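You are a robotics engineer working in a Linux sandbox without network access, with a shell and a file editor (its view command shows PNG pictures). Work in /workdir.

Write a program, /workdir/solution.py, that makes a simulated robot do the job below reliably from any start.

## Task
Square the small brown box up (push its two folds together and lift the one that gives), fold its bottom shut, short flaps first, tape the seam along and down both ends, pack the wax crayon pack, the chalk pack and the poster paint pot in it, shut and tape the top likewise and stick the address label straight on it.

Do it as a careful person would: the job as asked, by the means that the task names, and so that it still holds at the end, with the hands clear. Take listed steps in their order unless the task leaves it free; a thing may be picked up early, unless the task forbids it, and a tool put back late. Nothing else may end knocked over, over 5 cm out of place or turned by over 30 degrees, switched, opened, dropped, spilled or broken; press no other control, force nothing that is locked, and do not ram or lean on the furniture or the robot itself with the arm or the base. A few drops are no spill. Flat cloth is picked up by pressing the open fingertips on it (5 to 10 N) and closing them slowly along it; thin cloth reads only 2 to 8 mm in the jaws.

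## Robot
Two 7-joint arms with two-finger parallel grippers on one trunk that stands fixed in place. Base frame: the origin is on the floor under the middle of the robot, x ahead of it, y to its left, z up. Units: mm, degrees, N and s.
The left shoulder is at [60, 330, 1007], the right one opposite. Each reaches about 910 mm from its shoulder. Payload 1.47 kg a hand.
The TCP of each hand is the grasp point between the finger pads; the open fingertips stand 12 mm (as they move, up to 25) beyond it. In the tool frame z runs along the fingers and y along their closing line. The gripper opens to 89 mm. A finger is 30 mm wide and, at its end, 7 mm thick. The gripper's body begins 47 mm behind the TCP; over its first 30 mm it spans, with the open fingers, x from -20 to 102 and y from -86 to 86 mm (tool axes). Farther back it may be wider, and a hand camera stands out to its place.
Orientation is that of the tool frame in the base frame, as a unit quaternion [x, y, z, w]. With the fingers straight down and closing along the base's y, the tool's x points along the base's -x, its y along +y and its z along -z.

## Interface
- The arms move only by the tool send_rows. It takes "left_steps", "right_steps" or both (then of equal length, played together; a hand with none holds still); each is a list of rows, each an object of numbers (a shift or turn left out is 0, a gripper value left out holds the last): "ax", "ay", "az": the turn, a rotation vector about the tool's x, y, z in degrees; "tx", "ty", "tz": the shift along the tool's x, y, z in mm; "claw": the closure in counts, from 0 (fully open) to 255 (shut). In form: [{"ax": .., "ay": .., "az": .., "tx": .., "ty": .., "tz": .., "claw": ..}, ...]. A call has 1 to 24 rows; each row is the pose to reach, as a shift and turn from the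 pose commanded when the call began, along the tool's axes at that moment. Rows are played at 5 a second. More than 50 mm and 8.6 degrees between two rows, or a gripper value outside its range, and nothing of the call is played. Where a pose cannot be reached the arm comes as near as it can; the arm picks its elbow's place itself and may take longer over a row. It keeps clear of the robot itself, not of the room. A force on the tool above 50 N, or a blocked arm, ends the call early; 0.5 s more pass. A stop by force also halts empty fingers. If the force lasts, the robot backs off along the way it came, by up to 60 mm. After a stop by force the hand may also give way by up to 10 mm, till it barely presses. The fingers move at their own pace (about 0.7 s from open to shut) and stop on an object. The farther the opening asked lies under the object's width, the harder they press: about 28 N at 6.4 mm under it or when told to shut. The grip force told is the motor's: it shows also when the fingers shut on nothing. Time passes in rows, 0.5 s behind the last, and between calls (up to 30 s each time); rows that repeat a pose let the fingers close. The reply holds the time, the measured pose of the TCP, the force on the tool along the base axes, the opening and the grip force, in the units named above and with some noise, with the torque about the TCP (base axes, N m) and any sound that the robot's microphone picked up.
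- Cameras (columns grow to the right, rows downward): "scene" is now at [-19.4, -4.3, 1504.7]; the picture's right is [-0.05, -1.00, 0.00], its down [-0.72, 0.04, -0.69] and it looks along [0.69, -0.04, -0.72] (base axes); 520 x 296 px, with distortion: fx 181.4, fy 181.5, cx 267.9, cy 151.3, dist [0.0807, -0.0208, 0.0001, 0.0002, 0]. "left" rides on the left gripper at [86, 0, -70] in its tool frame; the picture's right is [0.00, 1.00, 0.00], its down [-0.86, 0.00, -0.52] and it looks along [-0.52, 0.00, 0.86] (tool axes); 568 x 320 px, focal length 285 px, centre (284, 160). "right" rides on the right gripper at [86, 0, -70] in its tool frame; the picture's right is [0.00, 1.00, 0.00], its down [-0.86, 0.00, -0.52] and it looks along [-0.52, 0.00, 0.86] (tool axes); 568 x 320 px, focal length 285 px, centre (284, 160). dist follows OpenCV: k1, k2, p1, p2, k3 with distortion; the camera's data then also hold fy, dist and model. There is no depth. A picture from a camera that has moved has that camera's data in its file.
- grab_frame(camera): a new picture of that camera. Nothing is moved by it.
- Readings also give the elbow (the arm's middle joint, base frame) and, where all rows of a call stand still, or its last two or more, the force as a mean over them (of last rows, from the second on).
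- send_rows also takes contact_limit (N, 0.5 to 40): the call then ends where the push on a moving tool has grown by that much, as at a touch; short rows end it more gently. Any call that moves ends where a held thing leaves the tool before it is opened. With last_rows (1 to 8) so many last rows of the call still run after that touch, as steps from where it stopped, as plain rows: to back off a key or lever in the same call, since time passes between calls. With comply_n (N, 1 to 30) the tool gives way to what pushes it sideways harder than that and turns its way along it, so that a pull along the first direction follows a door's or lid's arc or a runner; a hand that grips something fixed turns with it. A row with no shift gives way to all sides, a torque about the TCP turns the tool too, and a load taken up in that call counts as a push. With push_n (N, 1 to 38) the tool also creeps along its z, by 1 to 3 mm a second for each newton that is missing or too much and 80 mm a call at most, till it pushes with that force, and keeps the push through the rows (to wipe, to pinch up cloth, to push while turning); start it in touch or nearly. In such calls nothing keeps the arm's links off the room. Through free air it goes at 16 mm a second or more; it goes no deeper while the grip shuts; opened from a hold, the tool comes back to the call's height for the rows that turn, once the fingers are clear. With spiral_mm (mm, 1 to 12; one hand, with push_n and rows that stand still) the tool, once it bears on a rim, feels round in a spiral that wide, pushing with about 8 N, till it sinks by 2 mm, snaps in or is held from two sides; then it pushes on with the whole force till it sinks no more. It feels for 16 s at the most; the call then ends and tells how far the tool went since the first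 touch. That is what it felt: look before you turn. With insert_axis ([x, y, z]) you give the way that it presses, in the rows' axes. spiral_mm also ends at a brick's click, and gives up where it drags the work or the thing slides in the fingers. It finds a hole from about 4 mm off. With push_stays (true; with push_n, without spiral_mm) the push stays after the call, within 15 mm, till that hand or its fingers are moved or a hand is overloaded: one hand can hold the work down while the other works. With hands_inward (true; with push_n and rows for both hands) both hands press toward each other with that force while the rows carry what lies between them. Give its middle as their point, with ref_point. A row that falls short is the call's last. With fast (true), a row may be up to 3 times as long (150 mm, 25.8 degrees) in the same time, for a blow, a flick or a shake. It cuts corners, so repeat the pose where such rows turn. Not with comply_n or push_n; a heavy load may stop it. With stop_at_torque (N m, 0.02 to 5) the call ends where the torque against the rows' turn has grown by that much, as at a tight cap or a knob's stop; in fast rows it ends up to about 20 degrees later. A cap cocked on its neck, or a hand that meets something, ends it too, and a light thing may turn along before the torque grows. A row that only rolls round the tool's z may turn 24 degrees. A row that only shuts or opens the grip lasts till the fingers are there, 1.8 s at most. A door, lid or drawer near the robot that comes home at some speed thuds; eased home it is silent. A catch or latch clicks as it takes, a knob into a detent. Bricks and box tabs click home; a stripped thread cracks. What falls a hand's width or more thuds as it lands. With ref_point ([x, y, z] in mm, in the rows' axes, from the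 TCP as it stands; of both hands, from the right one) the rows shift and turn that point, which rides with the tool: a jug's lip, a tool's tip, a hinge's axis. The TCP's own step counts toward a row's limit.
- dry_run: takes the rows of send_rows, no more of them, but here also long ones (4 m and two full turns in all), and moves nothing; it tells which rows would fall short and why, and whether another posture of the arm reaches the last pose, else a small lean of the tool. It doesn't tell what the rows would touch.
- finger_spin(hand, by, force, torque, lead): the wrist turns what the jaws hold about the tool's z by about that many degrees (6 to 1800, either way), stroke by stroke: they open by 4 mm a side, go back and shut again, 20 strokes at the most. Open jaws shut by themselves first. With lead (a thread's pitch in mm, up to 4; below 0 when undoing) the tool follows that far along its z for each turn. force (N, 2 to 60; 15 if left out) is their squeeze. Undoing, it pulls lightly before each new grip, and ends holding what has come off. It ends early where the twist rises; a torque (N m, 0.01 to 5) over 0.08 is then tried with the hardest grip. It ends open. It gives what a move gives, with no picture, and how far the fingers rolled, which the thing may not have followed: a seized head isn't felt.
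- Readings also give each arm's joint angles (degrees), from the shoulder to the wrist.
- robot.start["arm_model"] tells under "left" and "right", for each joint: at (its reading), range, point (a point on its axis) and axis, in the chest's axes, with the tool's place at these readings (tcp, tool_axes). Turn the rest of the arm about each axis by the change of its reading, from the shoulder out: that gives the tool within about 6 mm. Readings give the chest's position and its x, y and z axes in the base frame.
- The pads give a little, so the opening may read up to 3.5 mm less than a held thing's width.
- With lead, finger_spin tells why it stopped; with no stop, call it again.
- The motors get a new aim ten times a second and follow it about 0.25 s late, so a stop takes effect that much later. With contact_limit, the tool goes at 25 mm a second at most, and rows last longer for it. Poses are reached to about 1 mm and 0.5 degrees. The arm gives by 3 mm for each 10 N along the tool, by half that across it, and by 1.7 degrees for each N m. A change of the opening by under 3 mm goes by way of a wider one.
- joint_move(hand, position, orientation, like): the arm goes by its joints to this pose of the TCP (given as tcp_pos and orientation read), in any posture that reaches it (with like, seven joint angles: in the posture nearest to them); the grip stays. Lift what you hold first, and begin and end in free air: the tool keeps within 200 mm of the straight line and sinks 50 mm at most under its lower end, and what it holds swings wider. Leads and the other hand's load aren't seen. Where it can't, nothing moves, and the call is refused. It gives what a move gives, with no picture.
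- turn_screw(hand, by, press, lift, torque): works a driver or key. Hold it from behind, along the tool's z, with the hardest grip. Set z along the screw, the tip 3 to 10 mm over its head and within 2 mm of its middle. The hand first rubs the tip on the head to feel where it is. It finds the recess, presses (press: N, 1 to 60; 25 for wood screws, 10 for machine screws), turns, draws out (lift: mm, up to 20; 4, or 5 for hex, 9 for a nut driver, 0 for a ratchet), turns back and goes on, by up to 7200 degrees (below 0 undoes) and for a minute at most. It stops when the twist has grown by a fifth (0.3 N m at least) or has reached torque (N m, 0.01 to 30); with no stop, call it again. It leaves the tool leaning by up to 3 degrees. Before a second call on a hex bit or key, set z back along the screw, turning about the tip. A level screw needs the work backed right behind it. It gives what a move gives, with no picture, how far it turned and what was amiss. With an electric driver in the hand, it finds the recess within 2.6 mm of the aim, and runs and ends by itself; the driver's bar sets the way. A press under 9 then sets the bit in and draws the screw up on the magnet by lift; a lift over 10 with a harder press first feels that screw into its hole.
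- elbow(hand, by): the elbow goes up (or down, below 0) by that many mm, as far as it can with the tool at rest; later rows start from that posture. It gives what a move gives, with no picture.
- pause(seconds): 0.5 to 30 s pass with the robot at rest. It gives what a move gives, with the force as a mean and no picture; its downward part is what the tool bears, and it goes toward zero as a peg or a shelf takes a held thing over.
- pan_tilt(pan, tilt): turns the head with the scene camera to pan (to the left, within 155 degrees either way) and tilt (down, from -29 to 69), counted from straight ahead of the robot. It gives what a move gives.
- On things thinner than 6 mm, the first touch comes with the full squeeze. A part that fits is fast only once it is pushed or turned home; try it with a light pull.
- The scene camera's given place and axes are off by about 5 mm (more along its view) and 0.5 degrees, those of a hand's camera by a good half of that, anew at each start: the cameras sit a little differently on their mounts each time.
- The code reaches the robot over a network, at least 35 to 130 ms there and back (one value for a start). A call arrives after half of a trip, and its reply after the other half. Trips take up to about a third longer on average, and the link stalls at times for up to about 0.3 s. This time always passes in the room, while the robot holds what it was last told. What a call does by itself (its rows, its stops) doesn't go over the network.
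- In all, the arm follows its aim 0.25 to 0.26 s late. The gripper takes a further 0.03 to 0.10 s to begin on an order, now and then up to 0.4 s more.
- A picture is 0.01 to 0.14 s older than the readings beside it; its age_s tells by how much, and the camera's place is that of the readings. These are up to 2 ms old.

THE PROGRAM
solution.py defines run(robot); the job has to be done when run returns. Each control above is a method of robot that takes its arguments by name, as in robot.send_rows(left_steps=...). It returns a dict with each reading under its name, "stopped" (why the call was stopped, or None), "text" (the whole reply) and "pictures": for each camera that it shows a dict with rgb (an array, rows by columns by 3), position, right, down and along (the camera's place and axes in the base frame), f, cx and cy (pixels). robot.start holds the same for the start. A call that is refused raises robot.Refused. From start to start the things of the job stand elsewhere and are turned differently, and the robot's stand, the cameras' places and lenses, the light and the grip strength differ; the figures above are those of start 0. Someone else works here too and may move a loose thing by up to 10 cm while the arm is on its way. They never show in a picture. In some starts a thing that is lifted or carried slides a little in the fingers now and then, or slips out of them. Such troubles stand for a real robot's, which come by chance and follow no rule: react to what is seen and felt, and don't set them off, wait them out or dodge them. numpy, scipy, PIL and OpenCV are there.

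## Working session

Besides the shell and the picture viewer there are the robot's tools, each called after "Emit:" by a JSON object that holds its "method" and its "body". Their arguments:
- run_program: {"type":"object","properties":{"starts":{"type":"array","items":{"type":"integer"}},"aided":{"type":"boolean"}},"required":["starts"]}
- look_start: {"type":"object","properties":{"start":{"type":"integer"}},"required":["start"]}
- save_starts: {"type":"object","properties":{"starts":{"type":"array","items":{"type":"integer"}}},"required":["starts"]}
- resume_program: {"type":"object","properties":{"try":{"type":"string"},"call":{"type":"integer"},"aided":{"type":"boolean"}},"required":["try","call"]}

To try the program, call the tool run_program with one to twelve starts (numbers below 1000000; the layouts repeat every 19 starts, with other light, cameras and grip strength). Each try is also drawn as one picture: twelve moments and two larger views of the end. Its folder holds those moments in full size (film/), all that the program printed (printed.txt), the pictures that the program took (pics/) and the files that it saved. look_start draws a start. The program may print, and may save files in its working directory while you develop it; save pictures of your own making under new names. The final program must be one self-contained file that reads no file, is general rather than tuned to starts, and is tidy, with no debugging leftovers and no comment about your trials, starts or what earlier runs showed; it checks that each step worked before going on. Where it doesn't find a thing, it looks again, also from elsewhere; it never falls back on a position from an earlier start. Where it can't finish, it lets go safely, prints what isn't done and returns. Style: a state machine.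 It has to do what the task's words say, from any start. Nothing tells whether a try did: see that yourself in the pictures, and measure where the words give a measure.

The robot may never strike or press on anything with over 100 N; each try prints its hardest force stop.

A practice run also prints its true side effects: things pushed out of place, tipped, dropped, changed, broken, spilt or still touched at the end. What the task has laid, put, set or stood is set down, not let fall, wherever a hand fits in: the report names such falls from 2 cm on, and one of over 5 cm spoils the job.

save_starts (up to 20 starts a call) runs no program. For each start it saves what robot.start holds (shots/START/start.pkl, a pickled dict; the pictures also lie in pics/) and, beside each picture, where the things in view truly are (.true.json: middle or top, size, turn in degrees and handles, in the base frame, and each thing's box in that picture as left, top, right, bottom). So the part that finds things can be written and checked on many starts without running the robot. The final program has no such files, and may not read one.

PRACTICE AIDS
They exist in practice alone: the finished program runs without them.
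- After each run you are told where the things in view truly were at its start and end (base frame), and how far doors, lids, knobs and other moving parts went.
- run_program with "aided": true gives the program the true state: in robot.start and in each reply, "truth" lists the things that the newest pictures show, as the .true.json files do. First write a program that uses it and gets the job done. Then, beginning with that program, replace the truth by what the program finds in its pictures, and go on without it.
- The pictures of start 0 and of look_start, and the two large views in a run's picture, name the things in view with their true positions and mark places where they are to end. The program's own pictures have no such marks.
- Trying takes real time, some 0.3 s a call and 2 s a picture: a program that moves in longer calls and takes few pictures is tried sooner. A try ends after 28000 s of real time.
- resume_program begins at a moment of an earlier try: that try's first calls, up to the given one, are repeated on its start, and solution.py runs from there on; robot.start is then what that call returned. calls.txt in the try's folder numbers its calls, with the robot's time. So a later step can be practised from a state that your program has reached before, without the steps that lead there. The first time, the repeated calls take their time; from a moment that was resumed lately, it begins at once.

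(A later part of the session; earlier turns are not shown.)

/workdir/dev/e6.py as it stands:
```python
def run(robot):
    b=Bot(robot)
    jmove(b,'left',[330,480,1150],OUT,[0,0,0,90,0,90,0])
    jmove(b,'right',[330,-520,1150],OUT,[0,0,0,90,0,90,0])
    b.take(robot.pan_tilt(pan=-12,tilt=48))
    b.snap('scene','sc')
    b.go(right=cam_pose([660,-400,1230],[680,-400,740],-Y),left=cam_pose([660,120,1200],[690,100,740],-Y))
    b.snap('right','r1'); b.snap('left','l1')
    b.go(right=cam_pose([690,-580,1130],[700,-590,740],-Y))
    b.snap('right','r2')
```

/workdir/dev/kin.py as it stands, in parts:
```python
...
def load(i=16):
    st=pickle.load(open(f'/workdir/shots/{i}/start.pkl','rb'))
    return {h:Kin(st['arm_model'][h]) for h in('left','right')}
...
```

View /workdir/m.png

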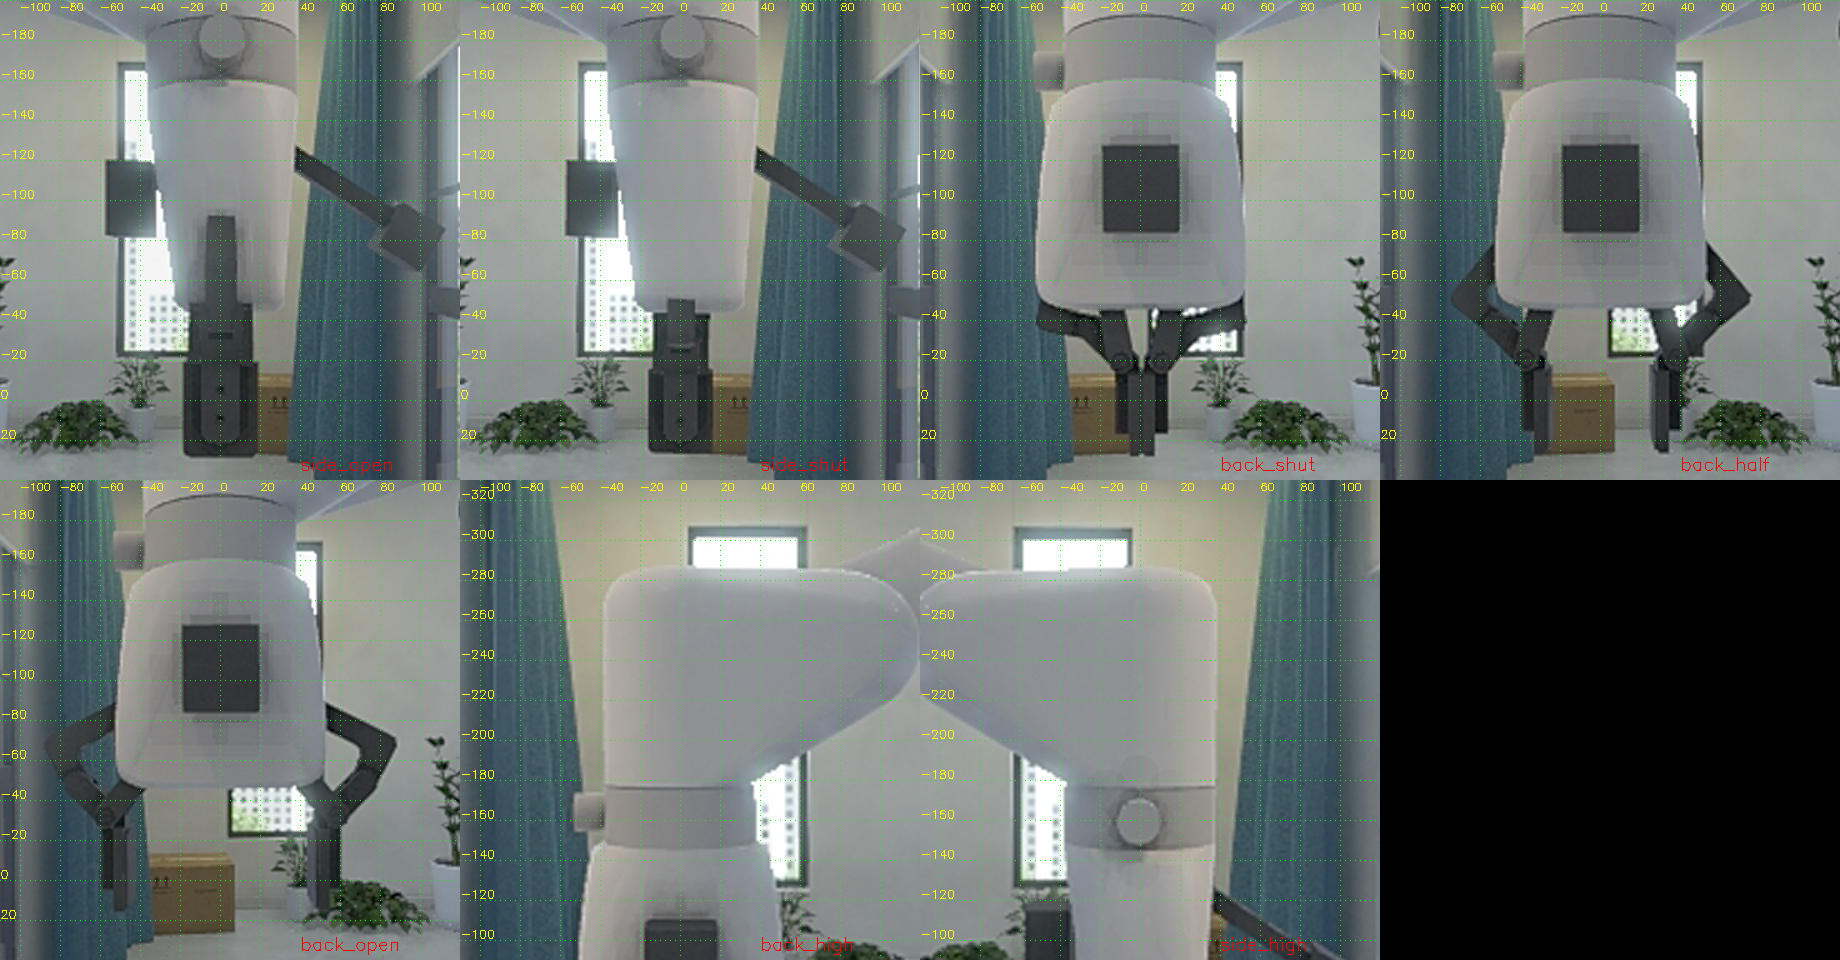

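```bash
cd /workdir; cat > dev/tab.py <<'E'
import json,glob,numpy as np,cv2
np.set_printoptions(precision=0,suppress=True,linewidth=200)
def truth(i):
    T={}
    for f in glob.glob(f'/workdir/shots/{i}/pics/*.true.json'):
        for t in json.load(open(f))['things']: T[t['name']]=t
    import pickle,os
    for f in glob.glob(f'/workdir/runs/010_start{i}/*.pkl'):
        for t in pickle.load(open(f,'rb'))['truth'] or []: T.setdefault(t['name'],t)
    return T
if __name__=='__main__':
  ims=[]
  for i in range(19):
    T=truth(i); b=T['small brown box']; c=np.array(b['centre'][:2]); y=np.radians(b['yaw']); e=-np.array([np.cos(y),np.sin(y)])
    A=c+110*e; C=c-260*e
    im=np.full((330,540,3),255,np.uint8)
    P=lambda p:(int((330-p[1])*.5),int((1050-p[0])*.5))
    a=np.array([e[1],-e[0]])
    cv2.polylines(im,[np.array([P(q) for q in (A+125*a,A-125*a,C-125*a,C+125*a)])],True,(0,80,160))
    for n,t in T.items():
        if 'box' in n or 'size' not in t: continue
        yy=np.radians(t['yaw']); u=np.array([np.cos(yy),np.sin(yy)]); v=np.array([-u[1],u[0]]); s=t['size']; cc=np.array(t['centre'][:2])
        cv2.polylines(im,[np.array([P(cc+k*u*s[0]/2+l*v*s[1]/2) for k,l in((1,1),(1,-1),(-1,-1),(-1,1))])],True,(0,0,0))
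    for r in(725,830): cv2.circle(im,P((60,330)),r//2,(255,0,0)); cv2.circle(im,P((60,-330)),r//2,(0,160,0))
    for x in range(400,1001,100): cv2.putText(im,str(x),(0,P((x,0))[1]),0,.35,(0,0,0))
    for x in range(-700,301,100): cv2.putText(im,str(x),(P((0,x))[0]-10,325),0,.3,(0,0,0))
    cv2.putText(im,str(i),(500,20),0,.6,(0,0,255)); ims.append(im)
    print(i,'A',A,'C',C,'yaw',b['yaw'],'reachL',np.hypot(*(A-[60,330])).round(),'reachR',np.hypot(*(C-[60,-330])).round(),[ (n[:5],t['centre'][:2],t['yaw']) for n,t in T.items() if 'feeder' in n or 'tape' in n])
  ims.append(ims[0]*0)
  cv2.imwrite('m.png',np.vstack([np.hstack(ims[i:i+4]) for i in range(0,20,4)]))
E
python dev/tab.py
```

```text
0 A [701. -78.] C [ 675. -447.] yaw -94.0 reachL 760.0 reachR 626.0 [('red t', [708.0, -544.0], 6.0), ('label', [849.0, 35.0], -92.0)]
1 A [ 662. -183.] C [ 642. -553.] yaw -93.0 reachL 791.0 reachR 623.0 [('red t', [703.0, -668.0], 11.0), ('label', [807.0, -21.0], -72.0)]
2 A [686. -74.] C [ 719. -443.] yaw -85.0 reachL 746.0 reachR 668.0 [('red t', [768.0, -568.0], 7.0), ('label', [859.0, 16.0], -108.0)]
3 A [640. -79.] C [ 647. -449.] yaw -89.0 reachL 710.0 reachR 598.0 [('red t', [735.0, -565.0], 10.0), ('label', [844.0, 58.0], -90.0)]
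4 A [ 587. -182.] C [ 778. -499.] yaw -59.0 reachL 735.0 reachR 738.0 [('red t', [706.0, -617.0], 0.0), ('label', [686.0, 70.0], -91.0)]
5 A [ 772. -102.] C [ 576. -415.] yaw -122.0 reachL 833.0 reachR 523.0 [('red t', [753.0, -559.0], 21.0), ('label', [798.0, 54.0], -80.0)]
6 A [ 646. -127.] C [ 659. -497.] yaw -88.0 reachL 743.0 reachR 622.0 [('label', [804.0, 43.0], -78.0), ('red t', [769.0, -567.0], 12.0)]
7 A [645. -84.] C [ 709. -448.] yaw -80.0 reachL 716.0 reachR 660.0 [('red t', [779.0, -549.0], 20.0), ('label', [876.0, 45.0], -94.0)]
8 A [693. -89.] C [ 635. -455.] yaw -99.0 reachL 759.0 reachR 589.0 [('red t', [764.0, -553.0], 12.0), ('label', [839.0, 50.0], -92.0)]
9 A [ 668. -188.] C [ 585. -548.] yaw -103.0 reachL 798.0 reachR 568.0 [('red t', [785.0, -664.0], 21.0), ('label', [848.0, -73.0], -122.0)]
10 A [673. -75.] C [ 673. -445.] yaw -90.0 reachL 735.0 reachR 624.0 [('label', [804.0, 40.0], -90.0), ('red t', [707.0, -551.0], 10.0)]
11 A [ 630. -176.] C [ 630. -546.] yaw -90.0 reachL 762.0 reachR 610.0 [('red t', [710.0, -622.0], 6.0), ('label', [785.0, 43.0], -103.0)]
12 A [666. -31.] C [ 646. -401.] yaw -93.0 reachL 705.0 reachR 591.0 []
13 A [656. -92.] C [ 669. -462.] yaw -88.0 reachL 730.0 reachR 623.0 []Traceback (most recent call last):
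  File "/workdir/dev/tab.py", line 14, in <module>
    T=truth(i); b=T['small brown box']; c=np.array(b['centre'][:2]); y=np.radians(b['yaw']); e=-np.array([np.cos(y),np.sin(y)])
                  ~^^^^^^^^^^^^^^^^^^^
KeyError: 'small brown box'
```

View /workdir/m.png

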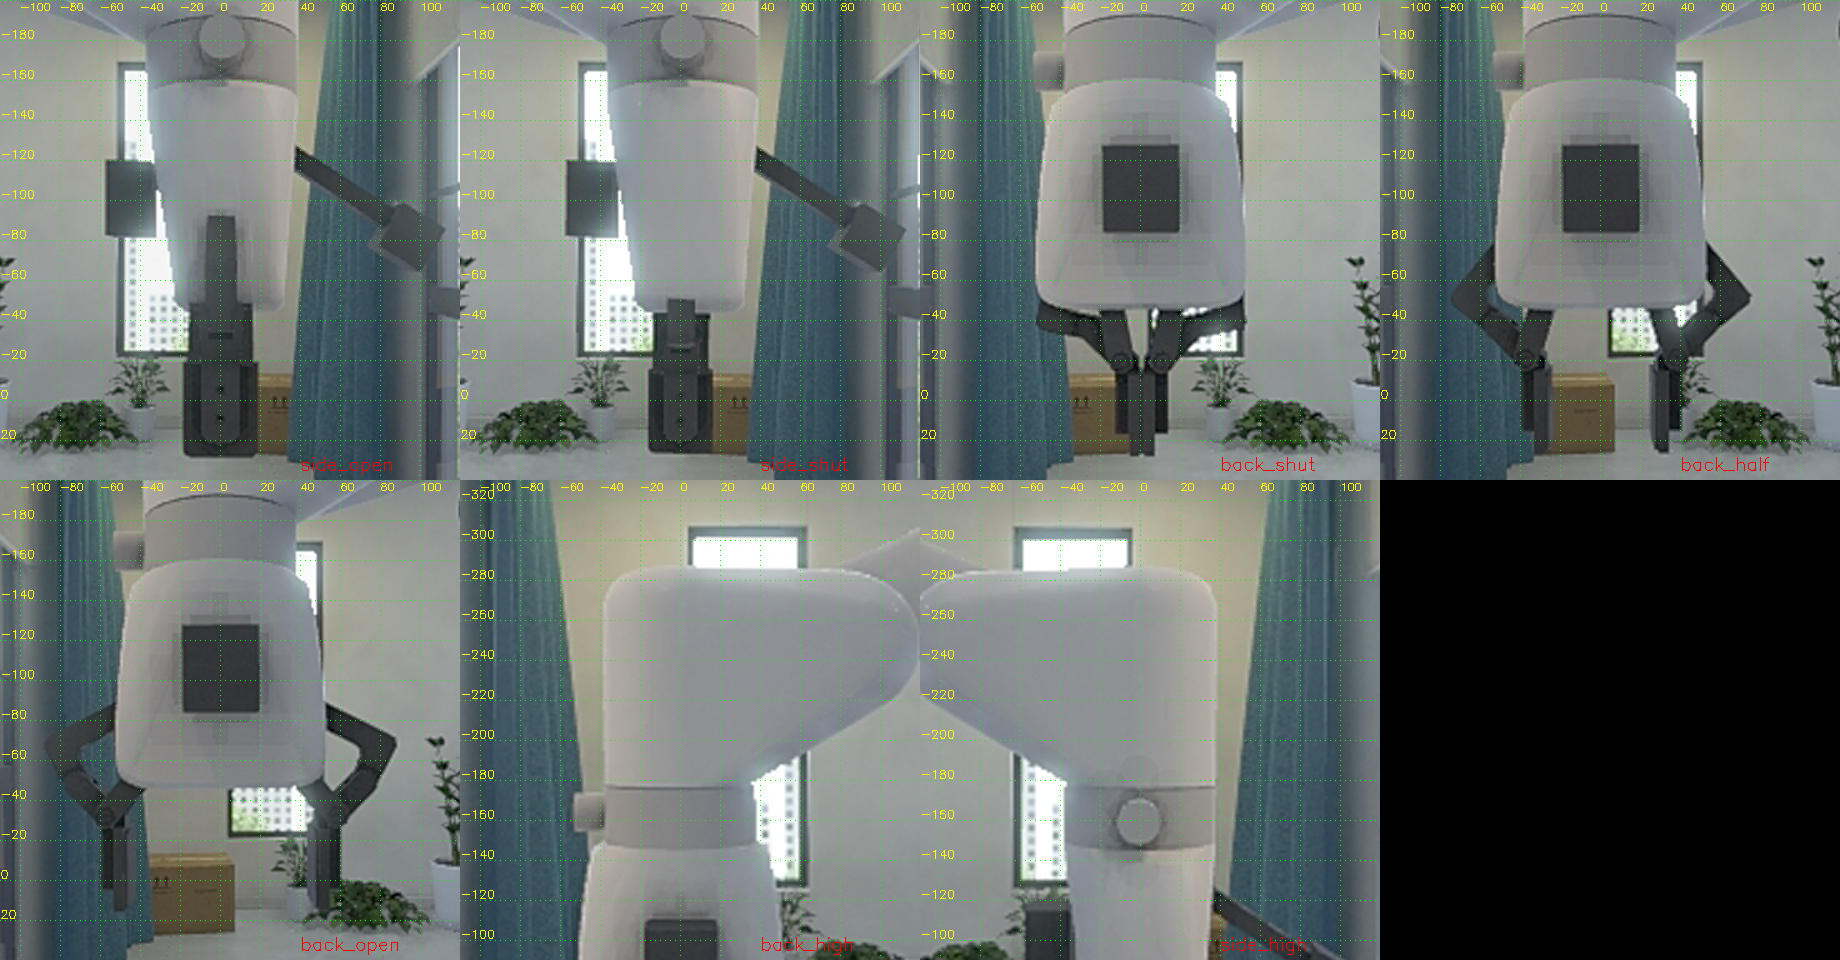

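```bash
cd /workdir; cat dev/explore_lib.py dev/e6.py > solution.py
```

```text
(no output)
```

Emit:
{"method": "run_program", "body": {"starts": [12,13,14,15,17,18], "aided": true}}

```text
start 12: the program ran to its end; ended at 14 s after 9 calls; force stops 0; side effects: none; picture: runs/012_start12/film.png
truly, at the start (base frame, mm): small brown box middle [660.0, -141.0, 734.0], turned -93.0 degrees; wax crayon pack middle [598.0, 72.0, 741.0], turned -107.0 degrees; small brown box inside top [616.0, -139.0, 810.0], turned -93.0 degrees; chalk pack middle [630.0, 157.0, 748.0], turned -91.0 degrees; poster paint pot middle [747.0, 219.0, 758.0], turned 57.0 degrees; address label middle [774.0, 92.0, 805.0], turned -84.0 degrees; small brown box back bottom flap middle [564.0, -286.0, 743.0], turned to 0.0 degrees (shut 90.0, open 0.0); small brown box front bottom flap middle [571.0, -137.0, 734.0], turned to 0.0 degrees (shut 90.0, open 0.0); small brown box left bottom flap middle [577.0, -102.0, 740.0], turned to 0.0 degrees (shut 90.0, open 0.0); small brown box back wall middle [652.0, -291.0, 743.0], turned to 178.0 degrees (shut 90.0, open 0.0); small brown box left wall middle [662.0, -106.0, 740.0], turned to 2.0 degrees (shut 90.0, open 0.0)
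truly, at the end (base frame, mm): small brown box middle [660.0, -141.0, 734.0], turned -93.0 degrees; wax crayon pack middle [598.0, 72.0, 741.0], turned -107.0 degrees; small brown box inside top [616.0, -139.0, 810.0], turned -93.0 degrees; chalk pack middle [630.0, 157.0, 748.0], turned -91.0 degrees; poster paint pot middle [747.0, 219.0, 758.0], turned 57.0 degrees; address label middle [774.0, 92.0, 805.0], turned -84.0 degrees; red tape gun middle [706.0, -477.0, 759.0], turned 11.0 degrees; label feeder middle [775.0, 93.0, 767.0], turned -84.0 degrees; small brown box right wall middle [650.0, -326.0, 736.0], turned to 2.0 degrees (shut 90.0, open 0.0); small brown box back wall middle [652.0, -291.0, 743.0], turned to 178.0 degrees (shut 90.0, open 0.0); small brown box back top flap middle [741.0, -296.0, 743.0], turned to 0.0 degrees (shut 90.0, open 0.0); small brown box left bottom flap middle [577.0, -102.0, 740.0], turned to 0.0 degrees (shut 90.0, open 0.0); small brown box left wall middle [662.0, -106.0, 740.0], turned to 2.0 degrees (shut 90.0, open 0.0); small brown box back bottom flap middle [564.0, -286.0, 743.0], turned to 0.0 degrees (shut 90.0, open 0.0); small brown box left top flap middle [747.0, -111.0, 740.0], turned to 0.0 degrees (shut 90.0, open 0.0); small brown box front bottom flap middle [571.0, -137.0, 734.0], turned to 0.0 degrees (shut 90.0, open 0.0)
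truly, parts that move: small brown box back bottom flap turns from 90 (shut) to 0 (open) degrees: 0 at the start, 0 to 0 on the way, 0 at the end; small brown box front bottom flap turns from 90 (shut) to 0 (open) degrees: 0 at the start, 0 to 0 on the way, 0 at the end; small brown box left bottom flap turns from 90 (shut) to 0 (open) degrees: 0 at the start, 0 to 0 on the way, 0 at the end; small brown box back wall turns from 90 (shut) to 0 (open) degrees: 178 at the start, 178 to 178 on the way, 178 at the end; small brown box left wall turns from 90 (shut) to 0 (open) degrees: 2 at the start, 2 to 2 on the way, 2 at the end; small brown box back top flap turns from 90 (shut) to 0 (open) degrees: 0 at the start, 0 to 0 on the way, 0 at the end; small brown box left top flap turns from 90 (shut) to 0 (open) degrees: 0 at the start, 0 to 0 on the way, 0 at the end; small brown box right wall turns from 90 (shut) to 0 (open) degrees: 2 at the start, 2 to 2 on the way, 2 at the end

start 13: the program ran to its end; ended at 13 s after 9 calls; force stops 0; side effects: none; picture: runs/012_start13/film.png
truly, at the start (base frame, mm): small brown box middle [660.0, -202.0, 734.0], turned -88.0 degrees; wax crayon pack middle [671.0, -2.0, 741.0], turned 104.0 degrees; small brown box inside top [615.0, -203.0, 810.0], turned -88.0 degrees; chalk pack middle [711.0, 86.0, 748.0], turned -102.0 degrees; poster paint pot middle [874.0, 241.0, 758.0], turned -100.0 degrees; address label middle [845.0, 47.0, 805.0], turned -102.0 degrees; small brown box front bottom flap middle [571.0, -205.0, 734.0], turned to 0.0 degrees (shut 90.0, open 0.0); small brown box back bottom flap middle [577.0, -355.0, 743.0], turned to 0.0 degrees (shut 90.0, open 0.0);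 small brown box left bottom flap middle [574.0, -170.0, 740.0], turned to 0.0 degrees (shut 90.0, open 0.0); small brown box left wall middle [659.0, -167.0, 740.0], turned to 2.0 degrees (shut 90.0, open 0.0); small brown box back wall middle [666.0, -351.0, 743.0], turned to 178.0 degrees (shut 90.0, open 0.0); small brown box left top flap middle [743.0, -163.0, 740.0], turned to 0.0 degrees (shut 90.0, open 0.0); small brown box front top flap middle [749.0, -198.0, 734.0], turned to 0.0 degrees (shut 90.0, open 0.0); small brown box back top flap middle [755.0, -348.0, 743.0], turned to 0.0 degrees (shut 90.0, open 0.0)
truly, at the end (base frame, mm): small brown box middle [660.0, -202.0, 734.0], turned -88.0 degrees; wax crayon pack middle [671.0, -2.0, 741.0], turned 104.0 degrees; small brown box inside top [615.0, -203.0, 810.0], turned -88.0 degrees; chalk pack middle [711.0, 86.0, 748.0], turned -102.0 degrees; poster paint pot middle [874.0, 241.0, 758.0], turned -100.0 degrees; address label middle [845.0, 47.0, 805.0], turned -102.0 degrees; red tape gun middle [731.0, -536.0, 759.0], turned 9.0 degrees; small brown box right wall middle [667.0, -387.0, 736.0], turned to 2.0 degrees (shut 90.0, open 0.0); small brown box right bottom flap middle [582.0, -390.0, 736.0], turned to -0.0 degrees (shut 90.0, open 0.0); small brown box back wall middle [666.0, -351.0, 743.0], turned to 178.0 degrees (shut 90.0, open 0.0); small brown box back bottom flap middle [577.0, -355.0, 743.0], turned to 0.0 degrees (shut 90.0, open 0.0); small brown box back top flap middle [755.0, -348.0, 743.0], turned to 0.0 degrees (shut 90.0, open 0.0); label feeder middle [846.0, 46.0, 767.0], turned -102.0 degrees
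truly, parts that move: small brown box front bottom flap turns from 90 (shut) to 0 (open) degrees: 0 at the start, 0 to 0 on the way, 0 at the end; small brown box back bottom flap turns from 90 (shut) to 0 (open) degrees: 0 at the start, 0 to 0 on the way, 0 at the end; small brown box left bottom flap turns from 90 (shut) to 0 (open) degrees: 0 at the start, 0 to 0 on the way, 0 at the end; small brown box left wall turns from 90 (shut) to 0 (open) degrees: 2 at the start, 2 to 2 on the way, 2 at the end; small brown box back wall turns from 90 (shut) to 0 (open) degrees: 178 at the start, 178 to 178 on the way, 178 at the end; small brown box left top flap turns from 90 (shut) to 0 (open) degrees: 0 at the start, 0 to 0 on the way, 0 at the end; small brown box front top flap turns from 90 (shut) to 0 (open) degrees: 0 at the start, 0 to 0 on the way, 0 at the end; small brown box back top flap turns from 90 (shut) to 0 (open) degrees: 0 at the start, 0 to 0 on the way, 0 at the end

start 14: the program ran to its end; ended at 15 s after 9 calls; force stops 0; side effects: none; picture: runs/012_start14/film.png
truly, at the start (base frame, mm): wax crayon pack middle [569.0, -52.0, 741.0], turned 108.0 degrees; small brown box inside top [564.0, -268.0, 810.0], turned -81.0 degrees; chalk pack middle [553.0, 38.0, 748.0], turned 103.0 degrees; poster paint pot middle [732.0, 137.0, 758.0], turned 39.0 degrees; address label middle [711.0, -1.0, 805.0], turned -94.0 degrees; small brown box left bottom flap middle [518.0, -240.0, 740.0], turned to 0.0 degrees (shut 90.0, open 0.0); small brown box front bottom flap middle [520.0, -275.0, 734.0], turned to 0.0 degrees (shut 90.0, open 0.0); small yellow t-shirt middle [731.0, 510.0, 737.0]; small brown box back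 bottom flap middle [545.0, -423.0, 743.0], turned to 0.0 degrees (shut 90.0, open 0.0); small brown box left wall middle [602.0, -226.0, 740.0], turned to 2.0 degrees (shut 90.0, open 0.0); small brown box back wall middle [632.0, -409.0, 743.0], turned to 178.0 degrees (shut 90.0, open 0.0); folded yellow t-shirt middle [721.0, 867.0, 761.0], turned -89.0 degrees; small brown box left top flap middle [686.0, -212.0, 740.0], turned to 0.0 degrees (shut 90.0, open 0.0); small brown box front top flap middle [696.0, -246.0, 734.0], turned to 0.0 degrees (shut 90.0, open 0.0); folded yellow t-shirt middle [720.0, 870.0, 740.0], turned -91.0 degrees; small brown box back top flap middle [720.0, -394.0, 743.0], turned to 0.0 degrees (shut 90.0, open 0.0)
truly, at the end (base frame, mm): small brown box middle [608.0, -261.0, 734.0], turned -81.0 degrees; wax crayon pack middle [569.0, -52.0, 741.0], turned 108.0 degrees; small brown box inside top [564.0, -268.0, 810.0], turned -81.0 degrees; chalk pack middle [553.0, 38.0, 748.0], turned 103.0 degrees; poster paint pot middle [732.0, 137.0, 758.0], turned 39.0 degrees; address label middle [711.0, -1.0, 805.0], turned -94.0 degrees; red tape gun middle [692.0, -607.0, 759.0], turned 1.0 degrees; small brown box right wall middle [638.0, -444.0, 736.0], turned to 2.0 degrees (shut 90.0, open 0.0); small brown box back wall middle [632.0, -409.0, 743.0], turned to 178.0 degrees (shut 90.0, open 0.0); small brown box right top flap middle [722.0, -430.0, 736.0], turned to -0.0 degrees (shut 90.0, open 0.0); small brown box back bottom flap middle [545.0, -423.0, 743.0], turned to 0.0 degrees (shut 90.0, open 0.0); small brown box back top flap middle [720.0, -394.0, 743.0], turned to 0.0 degrees (shut 90.0, open 0.0); label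 feeder middle [712.0, -1.0, 767.0], turned -94.0 degrees; small brown box front bottom flap middle [520.0, -275.0, 734.0], turned to 0.0 degrees (shut 90.0, open 0.0); small brown box front top flap middle [696.0, -246.0, 734.0], turned to 0.0 degrees (shut 90.0, open 0.0)
truly, parts that move: small brown box left bottom flap turns from 90 (shut) to 0 (open) degrees: 0 at the start, 0 to 0 on the way, 0 at the end; small brown box front bottom flap turns from 90 (shut) to 0 (open) degrees: 0 at the start, 0 to 0 on the way, 0 at the end; small brown box back bottom flap turns from 90 (shut) to 0 (open) degrees: 0 at the start, 0 to 0 on the way, 0 at the end; small brown box left wall turns from 90 (shut) to 0 (open) degrees: 2 at the start, 2 to 2 on the way, 2 at the end; small brown box back wall turns from 90 (shut) to 0 (open) degrees: 178 at the start, 178 to 178 on the way, 178 at the end; small brown box left top flap turns from 90 (shut) to 0 (open) degrees: 0 at the start, 0 to 0 on the way, 0 at the end; small brown box front top flap turns from 90 (shut) to 0 (open) degrees: 0 at the start, 0 to 0 on the way, 0 at the end; small brown box back top flap turns from 90 (shut) to 0 (open) degrees: 0 at the start, 0 to 0 on the way, 0 at the end

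start 15: the program ran to its end; ended at 13 s after 9 calls; force stops 0; side effects: none; picture: runs/012_start15/film.png
truly, at the start (base frame, mm): small brown box middle [661.0, -113.0, 734.0], turned -86.0 degrees; wax crayon pack middle [584.0, 279.0, 741.0], turned -85.0 degrees; small brown box inside top [616.0, -116.0, 810.0], turned -86.0 degrees; chalk pack middle [609.0, 133.0, 748.0], turned 157.0 degrees; poster paint pot middle [708.0, 299.0, 758.0], turned -108.0 degrees; address label middle [796.0, 143.0, 805.0], turned -79.0 degrees; small brown box front bottom flap middle [572.0, -119.0, 734.0], turned to 0.0 degrees (shut 90.0, open 0.0); small brown box left bottom flap middle [574.0, -83.0, 740.0], turned to 0.0 degrees (shut 90.0, open 0.0); small brown box back bottom flap middle [582.0, -268.0, 743.0], turned to 0.0 degrees (shut 90.0, open 0.0); small brown box left wall middle [659.0, -78.0, 740.0], turned to 2.0 degrees (shut 90.0, open 0.0); small brown box back wall middle [670.0, -263.0, 743.0], turned to 178.0 degrees (shut 90.0, open 0.0); label feeder middle [797.0, 143.0, 767.0], turned -79.0 degrees; small brown box left top flap middle [743.0, -73.0, 740.0], turned to 0.0 degrees (shut 90.0, open 0.0); small brown box front top flap middle [750.0, -107.0, 734.0], turned to 0.0 degrees (shut 90.0, open 0.0); small brown box back top flap middle [759.0, -257.0, 743.0], turned to 0.0 degrees (shut 90.0, open 0.0)
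truly, at the end (base frame, mm): small brown box middle [661.0, -113.0, 734.0], turned -86.0 degrees; wax crayon pack middle [584.0, 279.0, 741.0], turned -85.0 degrees; small brown box inside top [616.0, -116.0, 810.0], turned -86.0 degrees; chalk pack middle [609.0, 133.0, 748.0], turned 157.0 degrees; poster paint pot middle [708.0, 299.0, 758.0], turned -108.0 degrees; address label middle [796.0, 143.0, 805.0], turned -79.0 degrees; red tape gun middle [739.0, -446.0, 759.0], turned 14.0 degrees; label feeder middle [797.0, 143.0, 767.0], turned -79.0 degrees; small brown box left wall middle [659.0, -78.0, 740.0], turned to 2.0 degrees (shut 90.0, open 0.0); small brown box right wall middle [673.0, -298.0, 736.0], turned to 2.0 degrees (shut 90.0, open 0.0); small brown box right bottom flap middle [588.0, -303.0, 736.0], turned to -0.0 degrees (shut 90.0, open 0.0); small brown box left bottom flap middle [574.0, -83.0, 740.0], turned to 0.0 degrees (shut 90.0, open 0.0); small brown box left top flap middle [743.0, -73.0, 740.0], turned to 0.0 degrees (shut 90.0, open 0.0); small brown box back wall middle [670.0, -263.0, 743.0], turned to 178.0 degrees (shut 90.0, open 0.0); small brown box back bottom flap middle [582.0, -268.0, 743.0], turned to 0.0 degrees (shut 90.0, open 0.0); small brown box front bottom flap middle [572.0, -119.0, 734.0], turned to 0.0 degrees (shut 90.0, open 0.0)
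truly, parts that move: small brown box front bottom flap turns from 90 (shut) to 0 (open) degrees: 0 at the start, 0 to 0 on the way, 0 at the end; small brown box left bottom flap turns from 90 (shut) to 0 (open) degrees: 0 at the start, 0 to 0 on the way, 0 at the end; small brown box back bottom flap turns from 90 (shut) to 0 (open) degrees: 0 at the start, 0 to 0 on the way, 0 at the end; small brown box left wall turns from 90 (shut) to 0 (open) degrees: 2 at the start, 2 to 2 on the way, 2 at the end; small brown box back wall turns from 90 (shut) to 0 (open) degrees: 178 at the start, 178 to 178 on the way, 178 at the end; small brown box left top flap turns from 90 (shut) to 0 (open) degrees: 0 at the start, 0 to 0 on the way, 0 at the end; small brown box front top flap turns from 90 (shut) to 0 (open) degrees: 0 at the start, 0 to 0 on the way, 0 at the end; small brown box back top flap turns from 90 (shut) to 0 (open) degrees: 0 at the start, 0 to 0 on the way, 0 at the end

start 17: the program ran to its end; ended at 13 s after 9 calls; force stops 0; side effects: none; picture: runs/012_start17/film.png
truly, at the start (base frame, mm): small brown box middle [617.0, -324.0, 734.0], turned -89.0 degrees; wax crayon pack middle [626.0, -103.0, 741.0], turned -88.0 degrees; small brown box inside top [572.0, -325.0, 810.0], turned -89.0 degrees; chalk pack middle [595.0, -4.0, 748.0], turned 179.0 degrees; poster paint pot middle [692.0, 190.0, 758.0], turned -85.0 degrees; address label middle [842.0, -54.0, 805.0], turned -101.0 degrees; small brown box left bottom flap middle [531.0, -291.0, 740.0], turned to 0.0 degrees (shut 90.0, open 0.0); small brown box front bottom flap middle [528.0, -326.0, 734.0], turned to 0.0 degrees (shut 90.0, open 0.0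); small brown box left wall middle [616.0, -289.0, 740.0], turned to 2.0 degrees (shut 90.0, open 0.0); small brown box back bottom flap middle [531.0, -476.0, 743.0], turned to 0.0 degrees (shut 90.0, open 0.0); small brown box back wall middle [620.0, -474.0, 743.0], turned to 178.0 degrees (shut 90.0, open 0.0); small brown box left top flap middle [701.0, -287.0, 740.0], turned to 0.0 degrees (shut 90.0, open 0.0); small brown box front top flap middle [705.0, -322.0, 734.0], turned to 0.0 degrees (shut 90.0, open 0.0); small brown box back top flap middle [709.0, -472.0, 743.0], turned to 0.0 degrees (shut 90.0, open 0.0)
truly, at the end (base frame, mm): small brown box middle [617.0, -324.0, 734.0], turned -89.0 degrees; wax crayon pack middle [626.0, -103.0, 741.0], turned -88.0 degrees; small brown box inside top [572.0, -325.0, 810.0], turned -89.0 degrees; chalk pack middle [595.0, -4.0, 748.0], turned 179.0 degrees; poster paint pot middle [692.0, 190.0, 758.0], turned -85.0 degrees; address label middle [842.0, -54.0, 805.0], turned -101.0 degrees; red tape gun middle [694.0, -665.0, 759.0], turned 10.0 degrees; small brown box back wall middle [620.0, -474.0, 743.0], turned to 178.0 degrees (shut 90.0, open 0.0); small brown box back top flap middle [709.0, -472.0, 743.0], turned to 0.0 degrees (shut 90.0, open 0.0); small brown box back bottom flap middle [531.0, -476.0, 743.0], turned to 0.0 degrees (shut 90.0, open 0.0); small brown box front top flap middle [705.0, -322.0, 734.0], turned to 0.0 degrees (shut 90.0, open 0.0); small brown box front bottom flap middle [528.0, -326.0, 734.0], turned to 0.0 degrees (shut 90.0, open 0.0); small brown box left wall middle [616.0, -289.0, 740.0], turned to 2.0 degrees (shut 90.0, open 0.0); small brown box left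 top flap middle [701.0, -287.0, 740.0], turned to 0.0 degrees (shut 90.0, open 0.0); small brown box left bottom flap middle [531.0, -291.0, 740.0], turned to 0.0 degrees (shut 90.0, open 0.0); label feeder middle [843.0, -54.0, 767.0], turned -101.0 degrees
truly, parts that move: small brown box left bottom flap turns from 90 (shut) to 0 (open) degrees: 0 at the start, 0 to 0 on the way, 0 at the end; small brown box front bottom flap turns from 90 (shut) to 0 (open) degrees: 0 at the start, 0 to 0 on the way, 0 at the end; small brown box left wall turns from 90 (shut) to 0 (open) degrees: 2 at the start, 2 to 2 on the way, 2 at the end; small brown box back bottom flap turns from 90 (shut) to 0 (open) degrees: 0 at the start, 0 to 0 on the way, 0 at the end; small brown box back wall turns from 90 (shut) to 0 (open) degrees: 178 at the start, 178 to 178 on the way, 178 at the end; small brown box left top flap turns from 90 (shut) to 0 (open) degrees: 0 at the start, 0 to 0 on the way, 0 at the end; small brown box front top flap turns from 90 (shut) to 0 (open) degrees: 0 at the start, 0 to 0 on the way, 0 at the end; small brown box back top flap turns from 90 (shut) to 0 (open) degrees: 0 at the start, 0 to 0 on the way, 0 at the end

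start 18: the program ran to its end; ended at 14 s after 9 calls; force stops 0; side effects: none; picture: runs/012_start18/film.png
truly, at the start (base frame, mm): wax crayon pack middle [641.0, 18.0, 741.0], turned 108.0 degrees; small brown box inside top [611.0, -219.0, 810.0], turned -94.0 degrees; chalk pack middle [621.0, 142.0, 748.0], turned 13.0 degrees; poster paint pot middle [755.0, 158.0, 758.0], turned 174.0 degrees; address label middle [819.0, 34.0, 805.0], turned -110.0 degrees; small brown box back bottom flap middle [557.0, -366.0, 743.0], turned to 0.0 degrees (shut 90.0, open 0.0); small brown box front bottom flap middle [567.0, -216.0, 734.0], turned to 0.0 degrees (shut 90.0, open 0.0); small brown box back wall middle [645.0, -372.0, 743.0], turned to 178.0 degrees (shut 90.0, open 0.0); small brown box left bottom flap middle [573.0, -182.0, 740.0], turned to 0.0 degrees (shut 90.0, open 0.0); small brown box left wall middle [658.0, -188.0, 740.0], turned to 2.0 degrees (shut 90.0, open 0.0); small brown box back top flap middle [734.0, -378.0, 743.0], turned to 0.0 degrees (shut 90.0, open 0.0); small brown box front top flap middle [744.0, -229.0, 734.0], turned to 0.0 degrees (shut 90.0, open 0.0); small brown box left top flap middle [743.0, -193.0, 740.0], turned to 0.0 degrees (shut 90.0, open 0.0); small yellow t-shirt middle [731.0, 560.0, 737.0]; red tape gun middle [697.0, -578.0, 759.0], turned 10.0 degrees; folded yellow t-shirt middle [721.0, 917.0, 761.0], turned -89.0 degrees
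truly, at the end (base frame, mm): small brown box middle [656.0, -223.0, 734.0], turned -94.0 degrees; wax crayon pack middle [641.0, 18.0, 741.0], turned 108.0 degrees; small brown box inside top [611.0, -219.0, 810.0], turned -94.0 degrees; chalk pack middle [621.0, 142.0, 748.0], turned 13.0 degrees; poster paint pot middle [755.0, 158.0, 758.0], turned 174.0 degrees; address label middle [819.0, 34.0, 805.0], turned -110.0 degrees; red tape gun middle [697.0, -578.0, 759.0], turned 10.0 degrees; small brown box right wall middle [643.0, -407.0, 736.0], turned to 2.0 degrees (shut 90.0, open 0.0); small brown box right top flap middle [728.0, -413.0, 736.0], turned to -0.0 degrees (shut 90.0, open 0.0); small brown box back wall middle [645.0, -372.0, 743.0], turned to 178.0 degrees (shut 90.0, open 0.0); small brown box right bottom flap middle [558.0, -401.0, 736.0], turned to -0.0 degrees (shut 90.0, open 0.0); small brown box back top flap middle [734.0, -378.0, 743.0], turned to 0.0 degrees (shut 90.0, open 0.0); small brown box back bottom flap middle [557.0, -366.0, 743.0], turned to 0.0 degrees (shut 90.0, open 0.0); label feeder middle [820.0, 34.0, 767.0], turned -110.0 degrees
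truly, parts that move: small brown box back bottom flap turns from 90 (shut) to 0 (open) degrees: 0 at the start, 0 to 0 on the way, 0 at the end; small brown box front bottom flap turns from 90 (shut) to 0 (open) degrees: 0 at the start, 0 to 0 on the way, 0 at the end; small brown box back wall turns from 90 (shut) to 0 (open) degrees: 178 at the start, 178 to 178 on the way, 178 at the end; small brown box left bottom flap turns from 90 (shut) to 0 (open) degrees: 0 at the start, 0 to 0 on the way, 0 at the end; small brown box left wall turns from 90 (shut) to 0 (open) degrees: 2 at the start, 2 to 2 on the way, 2 at the end; small brown box back top flap turns from 90 (shut) to 0 (open) degrees: 0 at the start, 0 to 0 on the way, 0 at the end; small brown box front top flap turns from 90 (shut) to 0 (open) degrees: 0 at the start, 0 to 0 on the way, 0 at the end; small brown box left top flap turns from 90 (shut) to 0 (open) degrees: 0 at the start, 0 to 0 on the way, 0 at the end
```

```bash
cd /workdir; sed -i "s#runs/010_start{i}/#runs/01[02]_start{i}/#" dev/tab.py; python dev/tab.py | tail -7
```

```text
12 A [666. -31.] C [ 646. -401.] yaw -93.0 reachL 705.0 reachR 591.0 [('red t', [706.0, -477.0], 11.0), ('label', [775.0, 93.0], -84.0)]
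13 A [656. -92.] C [ 669. -462.] yaw -88.0 reachL 730.0 reachR 623.0 [('red t', [731.0, -536.0], 9.0), ('label', [846.0, 46.0], -102.0)]
14 A [ 591. -152.] C [ 649. -518.] yaw -81.0 reachL 717.0 reachR 618.0 [('red t', [692.0, -607.0], 1.0), ('label', [712.0, -1.0], -94.0)]
15 A [653.  -3.] C [ 679. -372.] yaw -86.0 reachL 681.0 reachR 621.0 [('label', [797.0, 143.0], -79.0), ('red t', [739.0, -446.0], 14.0)]
16 A [673. -75.] C [ 673. -445.] yaw -90.0 reachL 735.0 reachR 624.0 [('label', [804.0, 40.0], -90.0)]
17 A [ 615. -214.] C [ 622. -584.] yaw -89.0 reachL 777.0 reachR 616.0 [('red t', [694.0, -665.0], 10.0), ('label', [843.0, -54.0], -101.0)]
18 A [ 664. -113.] C [ 638. -482.] yaw -94.0 reachL 749.0 reachR 598.0 [('red t', [697.0, -578.0], 10.0), ('label', [820.0, 34.0], -110.0)]
```

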